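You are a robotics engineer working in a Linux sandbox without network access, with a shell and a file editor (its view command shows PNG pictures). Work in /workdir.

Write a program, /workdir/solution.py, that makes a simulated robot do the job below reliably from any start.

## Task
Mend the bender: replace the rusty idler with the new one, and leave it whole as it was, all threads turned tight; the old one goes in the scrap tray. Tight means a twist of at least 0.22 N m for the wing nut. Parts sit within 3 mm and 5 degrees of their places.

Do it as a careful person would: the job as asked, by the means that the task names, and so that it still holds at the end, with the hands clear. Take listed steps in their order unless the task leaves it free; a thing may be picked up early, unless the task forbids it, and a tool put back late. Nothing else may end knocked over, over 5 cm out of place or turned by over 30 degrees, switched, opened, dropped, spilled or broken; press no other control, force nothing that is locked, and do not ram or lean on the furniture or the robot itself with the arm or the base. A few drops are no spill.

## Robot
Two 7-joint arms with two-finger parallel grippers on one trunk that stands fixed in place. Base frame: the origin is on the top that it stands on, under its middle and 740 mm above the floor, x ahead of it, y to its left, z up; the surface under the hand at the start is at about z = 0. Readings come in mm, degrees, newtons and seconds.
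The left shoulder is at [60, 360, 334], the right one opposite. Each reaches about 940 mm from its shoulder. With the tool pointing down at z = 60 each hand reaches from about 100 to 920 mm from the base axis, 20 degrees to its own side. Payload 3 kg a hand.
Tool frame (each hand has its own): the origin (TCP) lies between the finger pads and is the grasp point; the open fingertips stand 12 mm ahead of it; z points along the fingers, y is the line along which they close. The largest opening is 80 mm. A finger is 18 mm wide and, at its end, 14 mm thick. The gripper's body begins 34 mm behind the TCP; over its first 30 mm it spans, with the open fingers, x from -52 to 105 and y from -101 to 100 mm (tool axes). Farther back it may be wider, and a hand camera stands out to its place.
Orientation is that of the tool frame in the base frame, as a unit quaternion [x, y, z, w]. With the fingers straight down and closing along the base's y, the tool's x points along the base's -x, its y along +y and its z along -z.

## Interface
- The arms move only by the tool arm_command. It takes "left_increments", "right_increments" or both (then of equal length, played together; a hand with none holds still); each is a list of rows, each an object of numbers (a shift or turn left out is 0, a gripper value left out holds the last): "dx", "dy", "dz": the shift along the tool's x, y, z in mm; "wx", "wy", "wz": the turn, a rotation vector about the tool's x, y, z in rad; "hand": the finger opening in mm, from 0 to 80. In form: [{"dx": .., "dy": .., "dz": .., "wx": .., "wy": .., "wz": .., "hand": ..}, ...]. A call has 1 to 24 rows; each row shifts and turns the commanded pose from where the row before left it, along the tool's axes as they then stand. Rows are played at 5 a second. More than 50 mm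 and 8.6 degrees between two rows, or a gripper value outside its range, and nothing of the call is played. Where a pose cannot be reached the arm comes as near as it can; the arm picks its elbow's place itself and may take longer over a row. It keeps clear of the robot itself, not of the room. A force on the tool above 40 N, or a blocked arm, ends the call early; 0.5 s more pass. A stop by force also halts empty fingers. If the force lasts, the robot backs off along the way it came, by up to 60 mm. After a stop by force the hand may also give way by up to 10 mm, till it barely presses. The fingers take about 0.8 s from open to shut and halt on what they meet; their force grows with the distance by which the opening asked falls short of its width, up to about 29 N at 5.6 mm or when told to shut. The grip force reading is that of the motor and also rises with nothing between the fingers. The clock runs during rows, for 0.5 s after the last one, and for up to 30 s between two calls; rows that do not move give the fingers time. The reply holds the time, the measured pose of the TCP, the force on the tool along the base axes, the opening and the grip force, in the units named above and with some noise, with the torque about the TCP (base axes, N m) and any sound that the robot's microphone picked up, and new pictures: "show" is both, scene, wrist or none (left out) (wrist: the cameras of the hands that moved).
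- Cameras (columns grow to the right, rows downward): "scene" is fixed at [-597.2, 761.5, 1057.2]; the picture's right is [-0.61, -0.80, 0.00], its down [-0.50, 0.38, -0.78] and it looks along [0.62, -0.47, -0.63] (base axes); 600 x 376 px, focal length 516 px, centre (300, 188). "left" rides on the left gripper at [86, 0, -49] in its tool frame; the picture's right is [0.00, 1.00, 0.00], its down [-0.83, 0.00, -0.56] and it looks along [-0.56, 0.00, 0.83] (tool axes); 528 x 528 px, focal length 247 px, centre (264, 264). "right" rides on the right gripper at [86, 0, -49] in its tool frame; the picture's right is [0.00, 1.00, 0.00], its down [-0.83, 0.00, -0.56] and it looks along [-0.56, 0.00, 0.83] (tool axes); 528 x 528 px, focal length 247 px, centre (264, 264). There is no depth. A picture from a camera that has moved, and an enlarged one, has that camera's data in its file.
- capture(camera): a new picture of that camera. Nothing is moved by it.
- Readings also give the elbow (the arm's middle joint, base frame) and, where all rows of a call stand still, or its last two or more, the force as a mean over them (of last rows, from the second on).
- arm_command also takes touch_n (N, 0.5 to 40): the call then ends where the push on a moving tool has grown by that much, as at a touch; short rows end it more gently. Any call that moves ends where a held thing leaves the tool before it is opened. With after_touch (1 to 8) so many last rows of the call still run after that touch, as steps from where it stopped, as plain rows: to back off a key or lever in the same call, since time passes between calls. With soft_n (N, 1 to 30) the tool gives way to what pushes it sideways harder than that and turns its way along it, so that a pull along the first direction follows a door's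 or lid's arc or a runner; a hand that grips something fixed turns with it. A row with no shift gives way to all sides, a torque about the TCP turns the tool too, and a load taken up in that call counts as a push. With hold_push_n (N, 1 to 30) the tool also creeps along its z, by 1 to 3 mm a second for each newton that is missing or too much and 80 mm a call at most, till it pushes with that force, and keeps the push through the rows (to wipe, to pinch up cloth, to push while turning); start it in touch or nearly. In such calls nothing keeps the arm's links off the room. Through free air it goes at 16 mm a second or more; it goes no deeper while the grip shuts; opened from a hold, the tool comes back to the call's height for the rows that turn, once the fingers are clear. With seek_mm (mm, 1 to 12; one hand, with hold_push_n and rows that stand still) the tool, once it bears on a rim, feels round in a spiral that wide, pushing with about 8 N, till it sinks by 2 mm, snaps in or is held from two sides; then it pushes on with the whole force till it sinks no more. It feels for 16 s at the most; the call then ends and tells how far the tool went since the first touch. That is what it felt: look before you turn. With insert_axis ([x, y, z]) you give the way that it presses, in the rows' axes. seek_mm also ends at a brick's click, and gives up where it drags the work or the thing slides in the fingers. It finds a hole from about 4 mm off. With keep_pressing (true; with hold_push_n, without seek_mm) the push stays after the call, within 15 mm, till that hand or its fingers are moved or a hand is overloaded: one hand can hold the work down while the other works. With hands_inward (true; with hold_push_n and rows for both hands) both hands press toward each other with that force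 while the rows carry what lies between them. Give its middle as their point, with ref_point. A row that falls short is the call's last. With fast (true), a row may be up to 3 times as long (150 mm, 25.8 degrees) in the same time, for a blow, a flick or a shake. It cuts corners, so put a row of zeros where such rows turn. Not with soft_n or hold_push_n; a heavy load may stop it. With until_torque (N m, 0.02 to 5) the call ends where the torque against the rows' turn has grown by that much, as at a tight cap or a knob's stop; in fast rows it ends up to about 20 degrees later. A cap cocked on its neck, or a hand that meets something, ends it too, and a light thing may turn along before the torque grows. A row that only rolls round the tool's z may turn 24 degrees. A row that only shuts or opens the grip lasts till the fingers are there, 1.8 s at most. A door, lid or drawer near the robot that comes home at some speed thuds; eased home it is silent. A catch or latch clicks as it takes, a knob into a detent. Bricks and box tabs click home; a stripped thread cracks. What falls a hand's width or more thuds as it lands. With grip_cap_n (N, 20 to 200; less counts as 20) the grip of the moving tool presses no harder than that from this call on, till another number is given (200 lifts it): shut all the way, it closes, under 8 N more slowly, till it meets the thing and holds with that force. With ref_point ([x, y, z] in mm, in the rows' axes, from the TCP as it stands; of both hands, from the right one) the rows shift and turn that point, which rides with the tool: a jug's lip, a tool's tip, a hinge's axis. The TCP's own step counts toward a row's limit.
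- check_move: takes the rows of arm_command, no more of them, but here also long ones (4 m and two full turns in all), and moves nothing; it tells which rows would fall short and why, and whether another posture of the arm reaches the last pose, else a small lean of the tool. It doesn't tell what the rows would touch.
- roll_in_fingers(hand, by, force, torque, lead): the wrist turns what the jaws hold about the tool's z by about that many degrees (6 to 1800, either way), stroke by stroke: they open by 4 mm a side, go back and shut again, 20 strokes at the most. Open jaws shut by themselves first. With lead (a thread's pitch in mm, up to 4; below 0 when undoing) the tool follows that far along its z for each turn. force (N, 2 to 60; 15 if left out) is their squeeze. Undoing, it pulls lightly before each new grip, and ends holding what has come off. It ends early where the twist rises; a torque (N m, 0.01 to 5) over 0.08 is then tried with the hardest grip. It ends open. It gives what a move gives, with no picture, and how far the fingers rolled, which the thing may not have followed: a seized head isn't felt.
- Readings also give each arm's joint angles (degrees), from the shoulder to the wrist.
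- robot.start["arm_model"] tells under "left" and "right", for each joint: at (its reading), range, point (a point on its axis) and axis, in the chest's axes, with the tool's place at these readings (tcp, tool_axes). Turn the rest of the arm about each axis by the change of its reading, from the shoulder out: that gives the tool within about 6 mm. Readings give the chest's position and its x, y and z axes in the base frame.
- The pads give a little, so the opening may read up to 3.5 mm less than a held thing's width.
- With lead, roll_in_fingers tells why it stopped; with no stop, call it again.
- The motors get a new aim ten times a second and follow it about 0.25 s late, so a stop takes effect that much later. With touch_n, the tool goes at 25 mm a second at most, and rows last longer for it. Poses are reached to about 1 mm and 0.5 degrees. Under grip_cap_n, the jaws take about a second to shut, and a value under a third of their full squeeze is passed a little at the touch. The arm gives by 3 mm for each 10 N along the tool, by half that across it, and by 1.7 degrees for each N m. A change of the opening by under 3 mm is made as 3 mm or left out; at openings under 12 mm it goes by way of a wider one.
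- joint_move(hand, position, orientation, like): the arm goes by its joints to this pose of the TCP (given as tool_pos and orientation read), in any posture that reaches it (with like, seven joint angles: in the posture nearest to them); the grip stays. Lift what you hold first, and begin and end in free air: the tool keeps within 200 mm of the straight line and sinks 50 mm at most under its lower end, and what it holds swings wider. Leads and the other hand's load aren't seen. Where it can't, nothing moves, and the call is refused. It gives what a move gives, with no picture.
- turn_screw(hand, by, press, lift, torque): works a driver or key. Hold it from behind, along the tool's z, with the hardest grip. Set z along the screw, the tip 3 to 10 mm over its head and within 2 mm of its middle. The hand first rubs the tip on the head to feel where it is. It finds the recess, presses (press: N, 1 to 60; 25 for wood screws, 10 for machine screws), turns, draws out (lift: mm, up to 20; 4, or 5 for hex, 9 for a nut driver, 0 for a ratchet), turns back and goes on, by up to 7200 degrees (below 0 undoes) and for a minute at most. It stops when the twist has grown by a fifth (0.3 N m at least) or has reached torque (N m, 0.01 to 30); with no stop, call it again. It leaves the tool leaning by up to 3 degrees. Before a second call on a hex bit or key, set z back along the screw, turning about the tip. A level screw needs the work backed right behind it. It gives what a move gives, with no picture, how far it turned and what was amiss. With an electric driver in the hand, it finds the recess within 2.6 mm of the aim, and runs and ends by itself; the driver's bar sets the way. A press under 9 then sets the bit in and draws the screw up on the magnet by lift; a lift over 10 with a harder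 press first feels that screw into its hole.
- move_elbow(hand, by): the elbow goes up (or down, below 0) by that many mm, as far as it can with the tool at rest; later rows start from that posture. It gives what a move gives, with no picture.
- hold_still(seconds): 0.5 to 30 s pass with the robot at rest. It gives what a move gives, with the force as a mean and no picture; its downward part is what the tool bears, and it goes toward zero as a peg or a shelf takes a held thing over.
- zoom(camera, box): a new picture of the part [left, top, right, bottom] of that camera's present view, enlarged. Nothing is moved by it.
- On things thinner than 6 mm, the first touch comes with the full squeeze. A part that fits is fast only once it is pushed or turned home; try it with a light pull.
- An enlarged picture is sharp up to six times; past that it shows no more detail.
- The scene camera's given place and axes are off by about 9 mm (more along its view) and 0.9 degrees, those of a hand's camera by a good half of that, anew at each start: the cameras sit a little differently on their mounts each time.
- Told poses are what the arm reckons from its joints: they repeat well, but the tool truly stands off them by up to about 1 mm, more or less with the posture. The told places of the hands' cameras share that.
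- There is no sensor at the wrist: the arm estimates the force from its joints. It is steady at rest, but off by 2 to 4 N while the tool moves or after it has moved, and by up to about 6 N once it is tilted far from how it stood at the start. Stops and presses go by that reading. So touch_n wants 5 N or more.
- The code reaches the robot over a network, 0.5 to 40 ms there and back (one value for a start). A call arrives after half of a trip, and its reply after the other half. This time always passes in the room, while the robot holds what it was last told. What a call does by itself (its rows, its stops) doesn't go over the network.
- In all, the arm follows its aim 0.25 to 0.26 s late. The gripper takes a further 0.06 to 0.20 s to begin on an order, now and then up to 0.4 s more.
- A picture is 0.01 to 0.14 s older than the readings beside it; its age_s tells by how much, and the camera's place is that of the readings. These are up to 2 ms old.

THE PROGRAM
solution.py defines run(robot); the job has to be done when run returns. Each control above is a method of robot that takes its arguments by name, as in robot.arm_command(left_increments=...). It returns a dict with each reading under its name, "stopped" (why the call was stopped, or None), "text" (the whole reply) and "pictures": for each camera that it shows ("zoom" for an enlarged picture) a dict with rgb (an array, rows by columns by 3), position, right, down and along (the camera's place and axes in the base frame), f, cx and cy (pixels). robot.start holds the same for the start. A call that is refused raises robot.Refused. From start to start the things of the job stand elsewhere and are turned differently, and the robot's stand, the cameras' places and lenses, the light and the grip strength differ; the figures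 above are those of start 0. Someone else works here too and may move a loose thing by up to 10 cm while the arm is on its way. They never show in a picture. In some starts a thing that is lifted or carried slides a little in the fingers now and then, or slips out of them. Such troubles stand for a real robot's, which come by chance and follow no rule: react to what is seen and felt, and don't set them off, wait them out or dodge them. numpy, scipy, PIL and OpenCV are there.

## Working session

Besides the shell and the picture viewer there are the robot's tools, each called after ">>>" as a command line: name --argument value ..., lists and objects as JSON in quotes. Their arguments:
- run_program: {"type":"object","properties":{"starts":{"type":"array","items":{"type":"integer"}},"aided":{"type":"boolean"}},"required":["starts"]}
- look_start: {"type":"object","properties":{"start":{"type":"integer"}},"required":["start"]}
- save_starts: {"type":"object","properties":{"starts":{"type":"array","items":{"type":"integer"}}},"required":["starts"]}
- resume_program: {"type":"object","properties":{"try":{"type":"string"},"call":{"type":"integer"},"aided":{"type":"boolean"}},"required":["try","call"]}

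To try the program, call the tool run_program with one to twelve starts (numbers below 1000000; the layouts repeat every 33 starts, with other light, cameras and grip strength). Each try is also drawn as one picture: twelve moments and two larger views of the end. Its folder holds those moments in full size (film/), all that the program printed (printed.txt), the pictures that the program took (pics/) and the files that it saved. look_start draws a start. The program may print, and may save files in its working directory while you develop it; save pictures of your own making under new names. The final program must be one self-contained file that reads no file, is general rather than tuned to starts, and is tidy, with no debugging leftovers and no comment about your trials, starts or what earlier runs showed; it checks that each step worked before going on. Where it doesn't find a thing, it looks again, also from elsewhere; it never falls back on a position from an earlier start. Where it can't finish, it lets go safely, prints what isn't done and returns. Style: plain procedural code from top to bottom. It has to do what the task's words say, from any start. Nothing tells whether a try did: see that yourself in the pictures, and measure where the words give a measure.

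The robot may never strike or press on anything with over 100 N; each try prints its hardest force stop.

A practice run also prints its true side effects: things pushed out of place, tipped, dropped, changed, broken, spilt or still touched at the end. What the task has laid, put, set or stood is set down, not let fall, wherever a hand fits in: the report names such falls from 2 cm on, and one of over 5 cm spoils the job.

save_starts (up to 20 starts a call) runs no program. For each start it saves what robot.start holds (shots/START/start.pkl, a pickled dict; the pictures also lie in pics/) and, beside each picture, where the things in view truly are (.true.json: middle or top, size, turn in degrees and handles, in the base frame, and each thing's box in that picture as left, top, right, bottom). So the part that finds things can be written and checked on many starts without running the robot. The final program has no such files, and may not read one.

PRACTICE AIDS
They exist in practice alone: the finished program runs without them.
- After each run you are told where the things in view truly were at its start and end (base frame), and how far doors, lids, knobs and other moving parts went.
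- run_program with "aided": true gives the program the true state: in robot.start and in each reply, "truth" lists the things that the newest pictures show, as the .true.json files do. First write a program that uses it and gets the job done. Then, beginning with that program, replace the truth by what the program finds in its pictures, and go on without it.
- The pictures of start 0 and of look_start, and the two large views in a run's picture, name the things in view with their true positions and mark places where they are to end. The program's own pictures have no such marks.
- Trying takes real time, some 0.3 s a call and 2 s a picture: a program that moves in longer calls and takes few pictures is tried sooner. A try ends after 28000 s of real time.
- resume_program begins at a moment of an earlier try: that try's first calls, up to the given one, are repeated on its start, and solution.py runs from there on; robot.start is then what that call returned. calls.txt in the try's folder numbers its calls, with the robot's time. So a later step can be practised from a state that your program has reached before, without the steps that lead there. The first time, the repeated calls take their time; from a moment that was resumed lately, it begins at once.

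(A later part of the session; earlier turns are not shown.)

```bash
cd /workdir && wc -l src/*.py && cat src/10_head.py src/20_motion.py
```

```text
   96 src/10_head.py
  307 src/20_motion.py
  189 src/30_see.py
  159 src/35_find.py
  467 src/40_handle.py
  187 src/50_run.py
   44 src/dev.py
 1449 total
"""Replace the rusty idler of the ring bender with the new one.

A pose of a hand is [x, y, z, yaw, tilt] of its pinch point, which lies a little ahead of the TCP.
At yaw 0 the hand's camera is on the -x side; a positive tilt raises the camera.
A place of a thing is [x, y, z, yaw, roll]: where the foot of its axis is, the height it rests at,
its turn about the upright and its roll about its own x. Units: mm, degrees, N.
"""
import re
from functools import cache
from itertools import islice, product

import cv2
import numpy as np
from scipy.ndimage import distance_transform_edt
from scipy.optimize import least_squares
from scipy.spatial import ConvexHull
from scipy.spatial.transform import Rotation

PINCH = 7.0
SHOULDERS = {"left": np.array([60.0, 360.0]), "right": np.array([60.0, -360.0])}
THREAD_PITCH = 1.25
CRANK_LEAN = 8.0
LEAFLET_SLOPE = 0.57
PLAIN_TILTS = (0, 10, -10, 20, -20)
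REST_JOINTS = [55, 8, 0, 110, 0, 62, -45]
OVERVIEWS = [(330, -120, 400, 0, 25), (330, 230, 400, 0, 25)]
SEARCH_SPOTS = [(300, -100), (200, 400), (50, 150), (300, 200), (400, -400), (50, -150)]
HUBS = {"right": [(250, 120), (340, -60)], "left": [(400, 380)]}
TALL, UNSEEN_HEIGHT = 900, 300
MAP_ORIGIN, MAP_CELL, MAP_SIZE = np.array([-250.0, -700.0]), 2.0, (500, 780)


def disc(x, y, radius):
    angles = np.linspace(0, 2 * np.pi, 32, endpoint=False)
    return np.c_[x + radius * np.cos(angles), y + radius * np.sin(angles)]


def rect(x0, y0, x1, y1):
    return np.array([[x0, y0], [x1, y0], [x1, y1], [x0, y1]], float)


# Shapes as upright prisms (outline, bottom, top) round each thing's own axis.
SHAPES = {
    "bender": [(rect(-60, -125, 60, 125), 0, 12), (disc(0, -92, 9), 12, 47), (disc(0, 92, 9), 12, 47),
               (disc(0, -92, 4), 47, 64), (disc(0, 92, 4), 47, 64), (disc(-14, -42, 6), 12, 58),
               (disc(-14, 42, 6), 12, 58), (disc(16, 0, 20), 16, 46), (disc(16, 0, 7), 46, 90),
               (disc(16, 0, 3), 90, 102)],
    "idler": [(disc(0, 0, 20), 0, 30)],
    "plate": [(rect(-42.5, -108, 14.5, 108), 0, 6), (disc(0, 0, 14), 6, 20)],
    "nut": [(disc(0, 0, 8.5), 0, 11), (rect(-11, -2, 11, 2), 6, 11), (rect(9, -2, 19.5, 2), 10, 22),
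            (rect(-19.5, -2, -9, 2), 10, 22)],
    "crank": [(disc(0, 0, 13), 0, 24), (rect(0, -8, 85, 8), 11, 17), (disc(79, 0, 9), 17, 66)],
    "cap": [(disc(0, 0, 11), 0, 13), (disc(0, 0, 13), 13, 19)],
    "tray": [(rect(-60, -80, 60, 80), 0, 4), (rect(-60, -80, 60, -76), 0, 30), (rect(-60, 76, 60, 80), 0, 30),
             (rect(-60, -80, -56, 80), 0, 30), (rect(56, -80, 60, 80), 0, 30)],
    "leaflet": [(rect(-97 + LEAFLET_SLOPE * z, -210 - 0.2 * z, 97, 210 + 0.2 * z), z, z + 15) for z in range(0, 265, 15)],
}
ROUND = ("idler", "cap")
BORES = {"idler": 6, "nut": 4}
# The rolls at which a part can come to rest.
ROLLS = {"cap": (0, 99, 180), "idler": (0, 90), "nut": (0, 90, 121), "crank": (0, 90, -90), "plate": (0,)}
COLOURS = {"bender": "teal", "plate": "teal", "idler": "steel", "rusty idler": "rust", "nut": "steel", "crank": "black",
           "cap": "red", "tray": "warm", "leaflet": "print"}
# The spacing of the points at which a thing's outline is compared with a picture.
GRAINS = {"bender": 3, "plate": 1.5, "idler": 1.4, "nut": 0.8, "crank": 1.4, "cap": 1, "tray": 3, "leaflet": 5}
# How each part is held: height of the pinch over its foot, opening before the grip, width in the grip,
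# straight lift that frees it, and the hand's yaws against the part's own (None for a round part).
HOLDS = {
    "cap": dict(height=7, opening=54, width=24.4, lift=25, turns=(None,)),
    "crank": dict(height=10, opening=54, width=25.9, lift=45, turns=(0,)),
    "nut": dict(height=12, opening=52, width=15.8, lift=20, turns=(-15, 0, 15)),
    "plate": dict(height=17, opening=50, width=26.7, lift=65, turns=(90, 270)),
    "idler": dict(height=15, opening=60, width=39.8, lift=55, turns=(None,)),
}
# How a part that has fallen over is held, with the fingers closing along its own x.
SIDE_HOLDS = {
    "cap": dict(point=(0, 0, 10), opening=54, width=24.4, lift=25),
    "crank": dict(point=(79, 0, 48), opening=46, width=18.5, lift=25),
    "nut": dict(point=(0, 0, 14), opening=60, width=38.4, lift=25),
    "idler": dict(point=(0, 0, 15), opening=64, width=39.8, lift=25),
}
# The hand and wrist as boxes in the tool's axes: x from, x to, half width in y, z from, z to.
HAND_BOXES = [(-20, 20, 102, -70, -34), (-28, 28, 102, -112, -70), (-52, -27, 16, -85, -47),
              (70, 106, 13, -86, -52), (28, 70, 13, -100, -70), (-38, 38, 95, -142, -107),
              (-46, 46, 20, -165, -104), (-52, 52, 22, -290, -165), (-22, 22, 52, -290, -165),
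              (-40, 40, 40, -290, -165)]

state = {}
places = {}
seats = {}


class Setback(Exception):
    """A step did not work out; the message tells which."""


# ---------------------------------------------------------------- moving a hand

def wrap(angle, period=360):
    return (angle + period / 2) % period - period / 2


def turned(points, yaw):
    """Points in the plane, turned about the origin."""
    c, s = np.cos(np.radians(yaw)), np.sin(np.radians(yaw))
    return np.asarray(points, float) @ np.array([[c, s], [-s, c]])


def tool_axes(pose):
    return Rotation.from_euler("ZY", [pose[3], 180 + pose[4]], degrees=True).as_matrix()


def shifted(pose, x=0, y=0, z=0, yaw=0, tilt=0):
    return pose + np.array([x, y, z, yaw, tilt])


def reading(hand, name):
    return np.array(state["reply"][f"{hand}_{name}"], float)


def tool_frame(hand):
    return reading(hand, "tool_pos"), Rotation.from_quat(reading(hand, "orientation")).as_matrix()


def here(hand):
    """The measured pose; its yaw counts on through whole turns, as the wrist does."""
    tcp, axes = tool_frame(hand)
    yaw = np.degrees(np.arctan2(-axes[0, 1], axes[1, 1]))
    state["yaw"][hand] += wrap(yaw - state["yaw"][hand])
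    return np.r_[tcp + PINCH * axes[:, 2], state["yaw"][hand], np.degrees(np.arctan2(axes[2, 0], -axes[2, 2]))]


def subdivide(start, way, mm, degrees):
    poses = []
    for goal in way:
        change = goal - start
        count = max(1, np.linalg.norm(change[:3]) / mm, np.linalg.norm(change[3:]) / degrees)
        poses += list(np.linspace(start, goal, int(np.ceil(count)) + 1)[1:])
        start = goal
    return poses


def rows_through(frame, poses):
    """Increments that lead from a tool frame through the poses."""
    tcp, axes = frame
    rows = []
    for pose in poses:
        next_axes = tool_axes(pose)
        next_tcp = pose[:3] - PINCH * next_axes[:, 2]
        step = np.r_[axes.T @ (next_tcp - tcp), Rotation.from_matrix(axes.T @ next_axes).as_rotvec()]
        rows.append(dict(zip(("dx", "dy", "dz", "wx", "wy", "wz"), step.tolist())))
        tcp, axes = next_tcp, next_axes
    return rows


def play(hand, rows, **options):
    """Play the rows, less than half a turn a call; returns why they were stopped, or None."""
    count = int(2.95 / max(0.134, *(abs(row.get("wz", 0)) for row in rows)))
    for first in range(0, len(rows), count):
        state["reply"] = state["robot"].arm_command(**{f"{hand}_increments": rows[first:first + count]}, **options)
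        here(hand)
        if state["reply"]["stopped"]:
            return state["reply"]["stopped"]
    return None


def move(hand, *way, mm=40, degrees=7.8, **options):
    return play(hand, rows_through(tool_frame(hand), subdivide(here(hand), way, mm, degrees)), **options)


def shut(hand):
    play(hand, [{"hand": 0}])
    return float(reading(hand, "width"))


def spread(hand, opening):
    """Open the fingers; the small step after it lets an arm that was strained settle."""
    play(hand, [{"hand": opening}, {"dz": -0.2}])


def first_short(hand, poses):
    """Index of the first of these poses that the arm would not reach, or None."""
    text = state["robot"].check_move(**{f"{hand}_increments": rows_through(tool_frame(hand), poses)})["text"]
    if "every row" not in text: log('      chk', poses[-1], text[:150])
    return None if "every row" in text else int(re.search(r"row (\d+)", text).group(1)) - 1


def reaches(hand, way):
    poses = subdivide(here(hand), way, 400, 50)
    return len(poses) <= 24 and first_short(hand, poses) is None


def follow(hand, way):
    """Go along a way through free air and make sure of having arrived."""
    stopped = move(hand, *way)
    for _ in range(2):
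        error = here(hand) - way[-1]
        if stopped or np.abs(error).max() > 20 or (np.abs(error[:3]).max() < 1.5 and np.abs(error[3:]).max() < 1):
            break
        stopped = move(hand, way[-1])
    check_held()
    if stopped or np.abs(here(hand) - way[-1]).max() > 4:
        raise Setback(f"the {hand} hand did not get through: {stopped or 'out of reach'}")


# ---------------------------------------------------------------- keeping clear of things

def kind_of(name):
    return name.split()[-1]


def lean_of(kind, place):
    """A crank that stands loose leans towards its handle."""
    return CRANK_LEAN if kind == "crank" and place[4] == 0 and place[2] < 60 else 0


def attitude(kind, place):
    return Rotation.from_euler("ZXY", [place[3], place[4], lean_of(kind, place)], degrees=True).as_matrix()


def corners_of(prism):
    outline, *ends = prism
    return np.vstack([np.c_[outline, np.full(len(outline), z)] for z in ends])


def placed(points, place):
    return np.c_[turned(points[:, :2], place[3]), points[:, 2]] + place[:3]


def map_points(heights):
    """The points of all cells of the map, at these heights."""
    flat = MAP_ORIGIN + MAP_CELL * np.moveaxis(np.indices(MAP_SIZE), 0, 2)
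    return np.dstack([flat, np.broadcast_to(heights, MAP_SIZE)])


def frame_of(name, place):
    """Origin and axes of a thing at a place."""
    axes = attitude(kind_of(name), place)
    lowest = min((corners_of(prism) @ axes[2]).min() for prism in SHAPES[kind_of(name)])
    return place[:3] - [0, 0, lowest], axes


@cache
def rim_points(kind):
    """Points all round the bottom and top of each of a thing's prisms, in its own axes."""
    rims = [(np.vstack([np.linspace(a, b, int(np.linalg.norm(b - a) / 6) + 1, endpoint=False)
                        for a, b in zip(outline, np.roll(outline, 1, axis=0))]), *ends) for outline, *ends in SHAPES[kind]]
    return np.vstack([corners_of(rim) for rim in rims])


def height_map(without=(), margin=4):
    """How high the bench and all that stands on it reach, each thing widened by a margin."""
    prisms = [(disc(0, 0, 50), 70), (rect(-250, -24, 26, 24), TALL), (rect(state["bench end"], -700, 750, 860), TALL)]
    for x, y in SHOULDERS.values():
        prisms += [(rect(x - 155, y - 96, x + 10, y + 96), 20), (disc(x, y, 103 - margin / 2), 138),
                   (disc(x, y, 62 - margin), TALL)]
    for name in places.keys() - without:
        origin, axes = frame_of(name, places[name])
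        solids = [origin + corners_of(prism) @ axes.T for prism in SHAPES[kind_of(name)]]
        prisms += [(corners[:, :2], corners[:, 2].max()) for corners in solids]
    heights = np.full(MAP_SIZE, 0 if "leaflet" in places else UNSEEN_HEIGHT, np.float32)
    for outline, top in sorted(prisms, key=lambda prism: prism[1]):
        cells = np.round((outline - MAP_ORIGIN)[:, ::-1] / MAP_CELL * 16).astype(np.int32, order="C")
        cv2.fillConvexPoly(heights, cv2.convexHull(cells), float(top), shift=4)
    size = 2 * int(margin / MAP_CELL) + 1
    return cv2.dilate(heights, cv2.getStructuringElement(cv2.MORPH_ELLIPSE, (size, size)))


def height_at(heights, points):
    cells = np.round((points[..., :2] - MAP_ORIGIN) / MAP_CELL).astype(int)
    return heights[cells[..., 0].clip(0, MAP_SIZE[0] - 1), cells[..., 1].clip(0, MAP_SIZE[1] - 1)]


def hand_points(opening):
    """Points on the hand's surface, from the pinch point, in the tool's axes."""
    boxes = [(x0, x1, -half, half, z0, z1) for x0, x1, half, z0, z1 in HAND_BOXES]
    for thickness, z0, z1 in ((14, -10, 12), (30, -34, -20)):
        inner, outer = opening / 2, opening / 2 + thickness
        boxes += [(-9, 9, inner, outer, z0, z1), (-9, 9, -outer, -inner, z0, z1)]
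    points = []
    for box in boxes:
        spacing = 9 if box[5] > -100 else 25
        spans = [np.linspace(a, b, int(np.ceil((b - a) / spacing)) + 1) for a, b in zip(box[::2], box[1::2])]
        grid = np.stack(np.meshgrid(*spans), -1).reshape(-1, 3)
        points.append(grid[(grid[:, 2] == box[5]) | (grid[:, 0] == box[0]) | (grid[:, 0] == box[1])])
    return np.vstack(points) - [0, 0, PINCH]


def load_points(name, place, pose):
    """Points on a part at a place, as a hand at this pose holds it."""
    origin, axes = frame_of(name, place)
    return (origin + rim_points(kind_of(name)) @ axes.T - pose[:3]) @ tool_axes(pose)


def clearance(heights, points, poses):
    """The least gap between the points of a hand at these poses and what lies beneath them."""
    gaps = []
    for pose in poses:
        spots = pose[:3] + points @ tool_axes(pose).T
        gaps.append((spots[:, 2] - height_at(heights, spots)).min())
    return min(gaps)


def backed_off(pose, lift):
    """The two poses by which a hand leaves a spot: straight up, then back along the tool."""
    raised = shifted(pose, z=lift)
    return [raised, shifted(raised, *(-max(95 - lift, 0) * tool_axes(pose)[:, 2]))]


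def crossings(hand, goal):
    """Ways between two poses in free air that clear everything, the low and direct ones first.

    The others lead over a hub, where the hand turns upright.
    """
    start, (heights, points) = here(hand), load_and_hand()
    for end in (start, goal):
        points = points[height_at(heights, end[:3] + points @ tool_axes(end).T) < TALL]
    for hub in (None, (start[:2] + goal[:2]) / 2, *HUBS[hand]):
        found = 0
        for level in (0, 140, 190, 260, 330, 400):
            first, last = (shifted(pose, z=max(level - pose[2], 0)) for pose in (start, goal))
            middle = [] if hub is None else [np.r_[hub, max(level, 190), pose[3], 0] for pose in (start, goal)]
            way = [first, *middle, last, goal]
            if clearance(heights, points, subdivide(first, way[1:-1], 15, 8)) > 12:
                yield way
                found += 1
                if found == 2:
                    break


def load_and_hand(margin=10):
    """The height map and the points that count while a hand crosses the bench."""
    grip = state["held"]
    if grip:
        return height_map(without=[grip["name"]], margin=margin), np.vstack([hand_points(80), grip["load"]])
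    return height_map(margin=margin), hand_points(80)


def travel(hand, goal, then=()):
    """Go to a pose in free air, from which the poses of `then` have to be in reach."""
    for way in crossings(hand, goal):
        if reaches(hand, [*way, *then]):
            follow(hand, way)
            return True
    return False


def frame_at(hand, joints):
    """Place and axes of the tool at these joint angles."""
    model = state["robot"].start["arm_model"][hand]
    axes, offset = np.eye(3), np.zeros(3)
    for angle, angle_at, point, axis in zip(joints, model["at"], np.array(model["point"]), np.array(model["axis"])):
        turn = Rotation.from_rotvec(axis / np.linalg.norm(axis) * np.radians(angle - angle_at)).as_matrix()
        offset, axes = offset + axes @ (point - turn @ point), axes @ turn
    return axes @ model["tcp"] + offset + state["robot"].start["chest position"], axes @ np.array(model["tool_axes"]).T


def upright(hand, joints):
    """These joint angles with the wrist set so that the hand points straight down, and the hand's pose there."""
    wrist = least_squares(lambda angles: frame_at(hand, [*joints[:4], *angles, joints[6]])[1][:2, 2], joints[4:6]).x
    joints = [float(angle) for angle in (*joints[:4], *wrist, joints[6])]
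    tcp, axes = frame_at(hand, joints)
    yaw = np.degrees(np.arctan2(-axes[0, 1], axes[1, 1]))
    return joints, np.r_[tcp - [0, 0, PINCH], easy_yaw(hand, tcp) + wrap(yaw - easy_yaw(hand, tcp)), 0]


def take_posture(hand, joints, pose):
    """Change the arm's posture by its joints, if the hand stays well clear of everything on the way."""
    heights, points = load_and_hand(margin=40)
    for between in np.linspace(reading(hand, "joint angles"), joints, 12):
        tcp, axes = frame_at(hand, between)
        spots = tcp + points @ axes.T
        if (spots[:, 2] - height_at(heights, spots)).min() < 20:
            log('posture unsafe', reading(hand, "joint angles"), joints, tcp)
            return
    try:
        state["reply"] = state["robot"].joint_move(
            hand=hand, position=(pose[:3] + [0, 0, PINCH]).tolist(), like=joints,
            orientation=Rotation.from_matrix(tool_axes(pose)).as_quat().tolist())
    except state["robot"].Refused:
        log('posture refused')
        return
    here(hand)
    rep(hand, 'posture')


def untwist(limit=80):
    """Over many moves the right arm winds itself up; unwind it where its upper arm stands nearly upright."""
    rest, pose = upright("right", REST_JOINTS)
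    if abs(reading("right", "joint angles")[2]) > limit and travel("right", pose):
        rep('right', 'untwist')
        turn, lean = reading("right", "joint angles")[:2]
        take_posture("right", *upright("right", [turn, np.copysign(rest[1], lean), rest[0] - turn, *rest[3:]]))
        take_posture("right", rest, pose)


def stand_aside(spot):
    """Park the left arm upright and outward, with the slim side of its shoulder to the spot."""
    towards = bearing("left", spot)
    joints, pose = upright("left", [-towards, 12 if towards < -44 else -12, towards - 46, 112, 0, 66, 0])
    if not travel("left", pose):
        raise Setback("the left arm cannot be put out of the way")
    take_posture("left", joints, pose)
```

```bash
cd /workdir && cat src/30_see.py
```

```text
# ---------------------------------------------------------------- seeing

def ramp(values, low, high):
    return np.clip((values - low) / (high - low), 0, 1)


def colour_maps(rgb, hand):
    """How much each pixel looks like each material, judged against the wood of the bench."""
    logs = np.log(cv2.GaussianBlur(rgb.astype(np.float32), (0, 0), 0.7) + 8)
    tones = np.dstack([logs[..., 0] - logs[..., 1], logs[..., 2] - logs[..., 1], logs.mean(axis=2)])
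    if hand not in state["wood"]:
        state["wood"][hand] = np.median(tones[(np.abs(tones[..., 0] - 0.2) < 0.2) & (tones[..., 1] < -0.15)], axis=0)
    redder, bluer, lighter = np.moveaxis(tones - state["wood"][hand], 2, 0)
    teal, pale, warm = ramp(-redder, 0.22, 0.45), ramp(bluer - redder, 0.1, 0.26), ramp(redder, 0.1, 0.28)
    grey = pale * (1 - teal)
    return dict(teal=teal, print=pale, red=ramp(redder, 0.3, 0.6), warm=warm,
                rust=warm * ramp(-bluer, -0.08, -0.02), steel=grey * ramp(lighter, -1.1, -0.8),
                black=grey * ramp(-lighter, 0.3, 0.7), wood=(1 - pale) * (1 - warm) * ramp(lighter, -0.9, -0.6))


def project(view, points):
    """Pixels of points of the base frame, allowing for how the camera really sits on its mount."""
    mount = state["mount"][view["hand"]]
    local = (points - view["position"]) @ np.array([view["right"], view["down"], view["along"]]).T - mount[:3]
    local = local @ Rotation.from_rotvec(mount[3:], degrees=True).as_matrix()
    return local[..., :2] / np.maximum(local[..., 2:], 1) * view["f"] + [view["cx"], view["cy"]]


def sample(image, pixels):
    """Values of an image at an array (rows, columns, 2) of pixels; NaN outside it."""
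    return cv2.remap(image, (pixels - 0.5).astype(np.float32), None, cv2.INTER_LINEAR,
                     borderMode=cv2.BORDER_CONSTANT, borderValue=np.nan)


def view_of(picture, hand):
    """A picture with its colour maps, which are NaN where the hand itself is in the way."""
    view = dict(picture, hand=hand)
    tcp, axes = tool_frame(hand)
    half = reading(hand, "width") / 2
    finger = np.array([[x, half + y, z] for x in (-11, 11) for y, z in ((-2, 14), (15, 14), (28, -20), (28, -34), (-2, -34))])
    body = np.array([[x, y, z] for x in (-20, 22) for y in (-102, 102) for z in (-33, -70)])
    hidden = np.zeros(picture["rgb"].shape[:2], np.uint8)
    for corners in (finger, finger * [1, -1, 1], body):
        cv2.fillConvexPoly(hidden, cv2.convexHull(project(view, tcp + corners @ axes.T).astype(np.int32)), 1)
    view["maps"] = {colour: np.where(hidden, np.nan, values).astype(np.float32)
                    for colour, values in colour_maps(picture["rgb"], hand).items()}
    return view


def photograph(hand, spot=None, radius=0):
    """A view from a hand's camera; with a spot, enlarged to what lies within the radius of it."""
    camera = dict(state["robot"].capture(camera=hand)["pictures"][hand], hand=hand)
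    if spot is None:
        return view_of(camera, hand)
    half = min(radius * camera["f"] / np.linalg.norm(spot - camera["position"]), camera["cx"])
    middle = np.clip(project(camera, spot), half, 2 * camera["cx"] - half)
    box = np.r_[middle - half, middle + half].astype(int).tolist()
    return view_of(state["robot"].zoom(camera=hand, box=box)["pictures"]["zoom"], hand)


@cache
def marks(kind, roll, step):
    """Points just inside and just outside a thing's outline from above, in its own axes.

    Steel and black paint show their colour only on top, since their sides mirror the bench.
    """
    if kind == "leaflet":
        rims = [[(y, gap) for y in range(-200, 201, 16)] + [(y, z) for y in (gap - 210, 210 - gap) for z in range(0, 150, 12)]
                for gap in (step / 2, 1.5 * step, -step / 2, -1.5 * step)]
        points = np.array([[(LEAFLET_SLOPE * z - 97, y, z) if z >= 0 else (z - 97, y, 0) for y, z in rim] for rim in rims])
        return np.vstack(points[:2]), np.vstack(points[2:])
    axes = Rotation.from_euler("X", roll, degrees=True).as_matrix()
    corners = np.vstack([corners_of(prism) for prism in SHAPES[kind]]) @ axes.T
    lows, highs = corners.min(axis=0), corners.max(axis=0)
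    spans = [step * np.arange(low // step - 2, high // step + 4) for low, high in zip(lows[:2], highs[:2])]
    grid = np.stack(np.meshgrid(*spans, np.arange(lows[2], highs[2] + 0.1), indexing="ij"), -1)
    local, solid = grid @ axes, np.zeros(grid.shape[:3], bool)
    for outline, bottom, top in SHAPES[kind]:
        sides = ConvexHull(outline).equations
        solid |= (local[..., :2] @ sides[:, :2].T + sides[:, 2] < 0).all(axis=-1) & (np.abs(2 * local[..., 2] - bottom - top) <= top - bottom + 0.1)
    solid &= np.linalg.norm(local[..., :2], axis=-1) >= BORES.get(kind, 0)
    covered = solid.any(axis=2)
    gap, nearest = distance_transform_edt(~covered, return_indices=True)
    levels = [np.where(solid, grid[..., 2], -999).max(axis=2), np.where(solid, grid[..., 2], 999).min(axis=2)]
    sheets = [np.dstack([grid[:, :, 0, :2], level[tuple(nearest)]]) @ axes
              for level in levels[:1 if COLOURS[kind] in ("steel", "black") else 2]]
    bands = covered & (distance_transform_edt(covered) <= 2), ~covered & (gap <= 2)
    return tuple(np.vstack([sheet[band] for sheet in sheets]) for band in bands)


def views_needed(kind):
    return 1 if kind in ("tray", "leaflet") else 2


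def match(views, name, guesses, step):
    """How well a thing shows at each of these places, from 0 to 1, in the one or two views that show it best."""
    kind = kind_of(name)
    colour = COLOURS.get(name, COLOURS[kind])
    turns = Rotation.from_euler("Z", guesses[:, 3:4], degrees=True).as_matrix()
    origin, axes = frame_of(name, guesses[0] * [0, 0, 1, 0, 1])
    shares = []
    for least_seen, points in zip((0.7, 0.02), marks(kind, guesses[0, 4], step)):
        points = np.random.default_rng(0).permutation(points)[:80 if len(guesses) > 500 else 500] @ axes.T
        points = np.swapaxes(turns @ points.T, 1, 2) + guesses[:, None, :3] + [0, 0, origin[2] - guesses[0, 2]]
        values = np.array([sample(view["maps"][colour], project(view, points)) for view in views])
        shares.append(np.nansum(values, axis=2) / np.maximum(np.isfinite(values).sum(axis=2), least_seen * values.shape[2]))
    inside, outside = shares
    return np.sort(np.sqrt(inside) * (inside - outside), axis=0)[-views_needed(kind):].mean(axis=0)


def refine(views, name, place, reach):
    """The best place for a thing within about `reach` of a first guess, and its score."""
    kind = kind_of(name)
    step, radius = GRAINS[kind], np.linalg.norm(marks(kind, place[4], GRAINS[kind])[0][:, :2], axis=1).max()
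    turns = (0,) if kind in ROUND and place[4] % 180 == 0 else (-2, -1, 0, 1, 2)
    moves = np.array([[x, y, 0, turn * 57 / radius, 0] for x in range(-2, 3) for y in range(-2, 3) for turn in turns])
    for grain, span, finest in ((3 * step, reach, step), (step, min(reach, 5 * step), 0.15 * step)):
        while span > finest:
            guesses = place + moves * span / 2
            scores = match(views, name, guesses, grain)
            place, span = guesses[scores.argmax()], span * 0.6
    return place, scores.max()


def find(views, name, allowed, rolls=(0,), floors=None, yaws=None):
    """The best place for a thing on the allowed cells of the map, and its score.

    floors tells how high the thing would rest on each cell.
    """
    kind, step = kind_of(name), 3 * GRAINS[kind_of(name)]
    stride = max(int(step / MAP_CELL), 1)
    spots = map_points(0 if floors is None else floors)[::stride, ::stride]
    found = [(np.zeros(5), 0)]
    for roll in rolls:
        origin, axes = frame_of(name, np.array([0, 0, 0, 0, roll]))
        inner = origin + marks(kind, roll, step)[0] @ axes.T
        radii = np.linalg.norm(inner[:, :2], axis=1)
        seen = [sample(view["maps"][COLOURS.get(name, COLOURS[kind])], project(view, spots + [0, 0, inner[radii.argmin(), 2]])) > 0.4 for view in views]
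        near = sum(distance_transform_edt(~shown) * stride * MAP_CELL < radii.min() + 2 * step for shown in seen)
        turns = [0] if kind in ROUND and roll % 180 == 0 else np.arange(*(yaws or (0, 360)), 80 * step / radii.max())
        guesses = np.array([[*spot, turn, roll] for spot in spots[allowed[::stride, ::stride] & (near >= min(len(views), views_needed(kind)))] for turn in turns])
        if len(guesses):
            scores = np.concatenate([match(views, name, batch, step) for batch in np.array_split(guesses, len(guesses) // 4000 + 1)])
            for _ in range(4):
                best = guesses[scores.argmax()]
                found.append(refine(views, name, best, 1.7 * step))
                scores[(np.linalg.norm(guesses[:, :2] - best[:2], axis=1) < 3 * step) & (np.abs(wrap(guesses[:, 3] - best[3])) < 45)] = -1
    return max(found, key=lambda pair: pair[1])


def base_edges(view):
    """Points on the outline of the bender's base in a view, with the outward directions in pixels."""
    corners = corners_of(SHAPES["bender"][0])
    place = places["bender"]
    hull = corners[ConvexHull(project(view, placed(corners, place))).vertices]
    points, normals = [], []
    for first, second in zip(hull, np.roll(hull, -1, axis=0)):
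        if first[2] == second[2]:
            along = np.subtract(*project(view, placed(np.array([second, first]), place)))
            points += list(np.linspace(first, second, 44)[3:-3])
            normals += [np.array([along[1], -along[0]]) / np.linalg.norm(along)] * 38
    return np.array(points), np.array(normals)


def fit_bender(views):
    """Fit the bender's place, and the seat of the right camera with it, to the edges of its base. Returns their scatter."""
    for reach in (14, 7, 4, 3):
        offsets = np.arange(-reach - 2, reach + 2.1, 0.25)
        seen = []
        for view in views:
            points, normals = base_edges(view)
            lines = project(view, placed(points, places["bender"]))[:, None] + offsets[:, None] * normals[:, None]
            red = sample(cv2.GaussianBlur(view["rgb"][..., 0].astype(np.float32), (0, 0), 0.6), lines)
            teal = sample(view["maps"]["teal"], lines)
            rise = np.nan_to_num((red[:, 10:-6] - red[:, 6:-10]) * (teal[:, :-16] > 0.3) * (teal[:, 16:] < 0.3))
            clear = rise.max(axis=1) > 8
            pixels = lines[np.arange(len(lines)), rise.argmax(axis=1) + 8]
            seen.append((view, points[clear], normals[clear], pixels[clear]))

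        def misfit(values):
            places["bender"][[0, 1, 3]], state["mount"]["right"] = values[:3], values[3:9]
            gaps = [((project(view, placed(points, places["bender"])) - pixels) * normals).sum(axis=1) + values[9]
                    for view, points, normals, pixels in seen]
            return np.concatenate([*gaps, values[3:] / [5, 5, 5, 0.5, 0.5, 0.5, 0.3]])

        first = np.r_[places["bender"][[0, 1, 3]], state["mount"]["right"], 0]
        result = least_squares(misfit, first, loss="cauchy", f_scale=reach / 8)
        gaps = misfit(result.x)
    return np.median(np.abs(gaps)) if len(gaps) > 150 else np.inf
```

```bash
cd /workdir && cat src/35_find.py
```

```text
# ---------------------------------------------------------------- finding things

def on_bender(x, y, z, yaw=0):
    bender = places["bender"]
    return np.r_[bender[:2] + turned([x, y], bender[3]), z, bender[3] + yaw, 0]


def is_seated(name):
    return name in seats and np.abs(places[name][:2] - seats[name][:2]).max() < 0.01


def views_from(choices):
    """A view by the right hand for each list of poses, from the first of them that it gets to."""
    views = []
    for poses in choices:
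        if any(travel("right", np.array(pose, float)) for pose in poses):
            if reading("right", "width") < 75:
                spread("right", 80)
            views.append(photograph("right"))
    return views


def views_of(spot, turns=(-120, -30, 60)):
    """Views from above a spot, from several sides."""
    yaws = easy_yaw("right", spot) + np.array(turns)
    return views_from([[np.r_[spot[:2] + turned([20, 0], yaw), z, yaw, 15] for z in (195, 260, 330, 400)] for yaw in yaws])


def locate(name, views, **options):
    """Find a big thing in the views at hand or, failing that, from above one spot after another."""
    points = map_points(0)
    on_bench = (points[..., 0] > -100) & (points[..., 0] < state["bench end"])
    for spot in (None, *SEARCH_SPOTS):
        place, score = find(views if spot is None else views_of(np.array(spot)), name, on_bench, **options)
        log('locate', name, place, '%.2f' % score)
        if score > 0.2:
            places[name] = place
            return
    raise Setback(f"the {name} is not to be seen")


def map_bench(views):
    """Find the end of the bench, the leaflet and the tray, and how far each point is from anything unknown."""
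    wood = np.nan_to_num(sample(views[0]["maps"]["wood"], project(views[0], map_points(0)))) > 0.5
    rows = wood.sum(axis=1) * MAP_CELL > 100
    if not rows.any():
        raise Setback("no bare bench is to be seen")
    state["bench end"] = map_points(0)[rows, 0, 0].max()
    locate("leaflet", views, yaws=(-70, 70))
    locate("tray", views, yaws=(-90, 90))
    known = (height_map(margin=36) > 0) & (map_points(0)[..., 0] < state["bench end"] - 40)
    state["room"] = distance_transform_edt(wood | known) * MAP_CELL


def overview():
    views = views_from([[pose] for pose in OVERVIEWS])
    if not views:
        raise Setback("the right hand gets no view of the bench")
    return views


def read_bender(views):
    """Tell from close views which way the bender faces, which idler is rusty and how the crank and nuts stand."""
    if match(views, "cap", np.array([on_bender(16, 0, 92), on_bender(-16, 0, 92)]), GRAINS["cap"]).argmax():
        places["bender"][3] += 180
    slivers = np.array([[on_bender(x, 42 * side + y, 46)[:3] for x in (-30, -32) for y in range(-6, 7)] for side in (-1, 1)])
    rust = sum(np.nansum(sample(view["maps"]["rust"], project(view, slivers)), axis=1) for view in views) / slivers.shape[1]
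    log('rust', rust)
    if np.ptp(rust) < 0.25:
        raise Setback("it does not show which idler is rusty")
    side = 1 if rust[1] > rust[0] else -1
    nuts = sorted((on_bender(0, y, 53) for y in (-92, 92)), key=lambda seat: seat[1])
    seats.update({"cap": on_bender(16, 0, 92), "crank": on_bender(16, 0, 67), "plate": on_bender(16, 0, 47),
                  "near nut": nuts[0], "far nut": nuts[1],
                  "rusty idler": on_bender(-14, 42 * side, 16), "good idler": on_bender(-14, -42 * side, 16)})
    for name, period in (("crank", 360), ("near nut", 180), ("far nut", 180)):
        guesses = np.array([shifted(seats[name], yaw=yaw) for yaw in wrap(np.arange(period))])
        seats[name] = guesses[match(views, name, guesses, GRAINS[kind_of(name)]).argmax()]
    places.update({name: seat.copy() for name, seat in seats.items()})
    seats["new idler"] = seats["rusty idler"]


def survey():
    """Find all that is on the bench, and how the right camera sits on its mount."""
    places.clear()
    for hand in SHOULDERS:
        follow(hand, [shifted(here(hand), z=400 - here(hand)[2])])
    stand_aside(np.array([150, 200]))
    views = overview()
    map_bench(views)
    locate("bender", views, yaws=(-90, 90))
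    close = views_of(places["bender"])
    scatter = fit_bender(views + close)
    log('fit', places["bender"], state["mount"]["right"], scatter, len(close))
    if len(close) < 2 or scatter > 0.8:
        raise Setback("the bender does not show clearly")
    read_bender(close)
    map_bench(views)
    search("new idler", views + close)
    stand_aside(seats["far nut"])


def spot_part(name, views):
    """The best place for a part in these views, on any flat top or on its seat, and its score."""
    kind = kind_of(name)
    floors = height_map(without=[name], margin=0)
    points = map_points(0)[..., :2]
    for shoulder in SHOULDERS.values():
        floors[(floors == 138) & (np.linalg.norm(points - shoulder, axis=2) > 85)] = 0
    flat = np.isin(floors, (0, 4, 12, 53)) & (points[..., 0] > -120)
    for other in places.keys() - {name}:
        if kind_of(other) == kind:
            flat &= np.linalg.norm(points - places[other][:2], axis=2) > 15
    found = find(views, name, flat, ROLLS[kind], floors)
    if name in state["astray"]:
        seat = shifted(seats[name], z={"nut": 8, "cap": 5}.get(kind, 0))
        place, score = refine(views, name, seat, 3)
        log('   on seat', place - seat, '%.2f' % score)
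        if score > found[1] - 0.05 and np.abs(place[:2] - seat[:2]).max() < 2.5:
            return np.r_[seat[:3], place[3:]], score
    return found


def search(name, views=()):
    """Find a loose part: in the views at hand, then round where it last was, then all over the bench."""
    for spot in (None, *([places[name]] if name in places else []), *SEARCH_SPOTS):
        views = views if spot is None else views_of(np.array(spot))
        place, score = spot_part(name, views) if views else (None, 0)
        log('search', name, spot, place, '%.2f' % score)
        if score > 0.3:
            places[name] = place
            state["parked"].discard(name)
            state["astray"].discard(name)
            return
    raise Setback(f"the {name} is not to be seen")


def look_again(hand, name):
    """Check from above that a loose part lies where it is thought to; returns the correction of its place.

    Where the hand put it down counts for more than the picture, and the left camera's seat is not known.
    """
    kind, place = kind_of(name), places[name]
    origin, axes = frame_of(name, place)
    points = origin + rim_points(kind) @ axes.T
    view = photograph(hand, (points.min(axis=0) + points.max(axis=0)) / 2, 0.7 * np.ptp(points, axis=0).max() + 20)
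    seen, score = refine([view], name, place, 6 if hand == "right" else 16)
    change = seen - place
    log('look', name, place, change, '%.2f' % score)
    if score < 0.3 or np.abs(change[:2]).max() > (8 if hand == "right" else 18):
        state["astray"].add(name)
        raise Setback(f"the {name} is not where it was")
    if hand == "left" or (name in state["parked"] and np.abs(change[:2]).max() < 2.6):
        change[:2] = 0
        change[3] *= abs(change[3]) > 4
    places[name] = place + change
    return change
```

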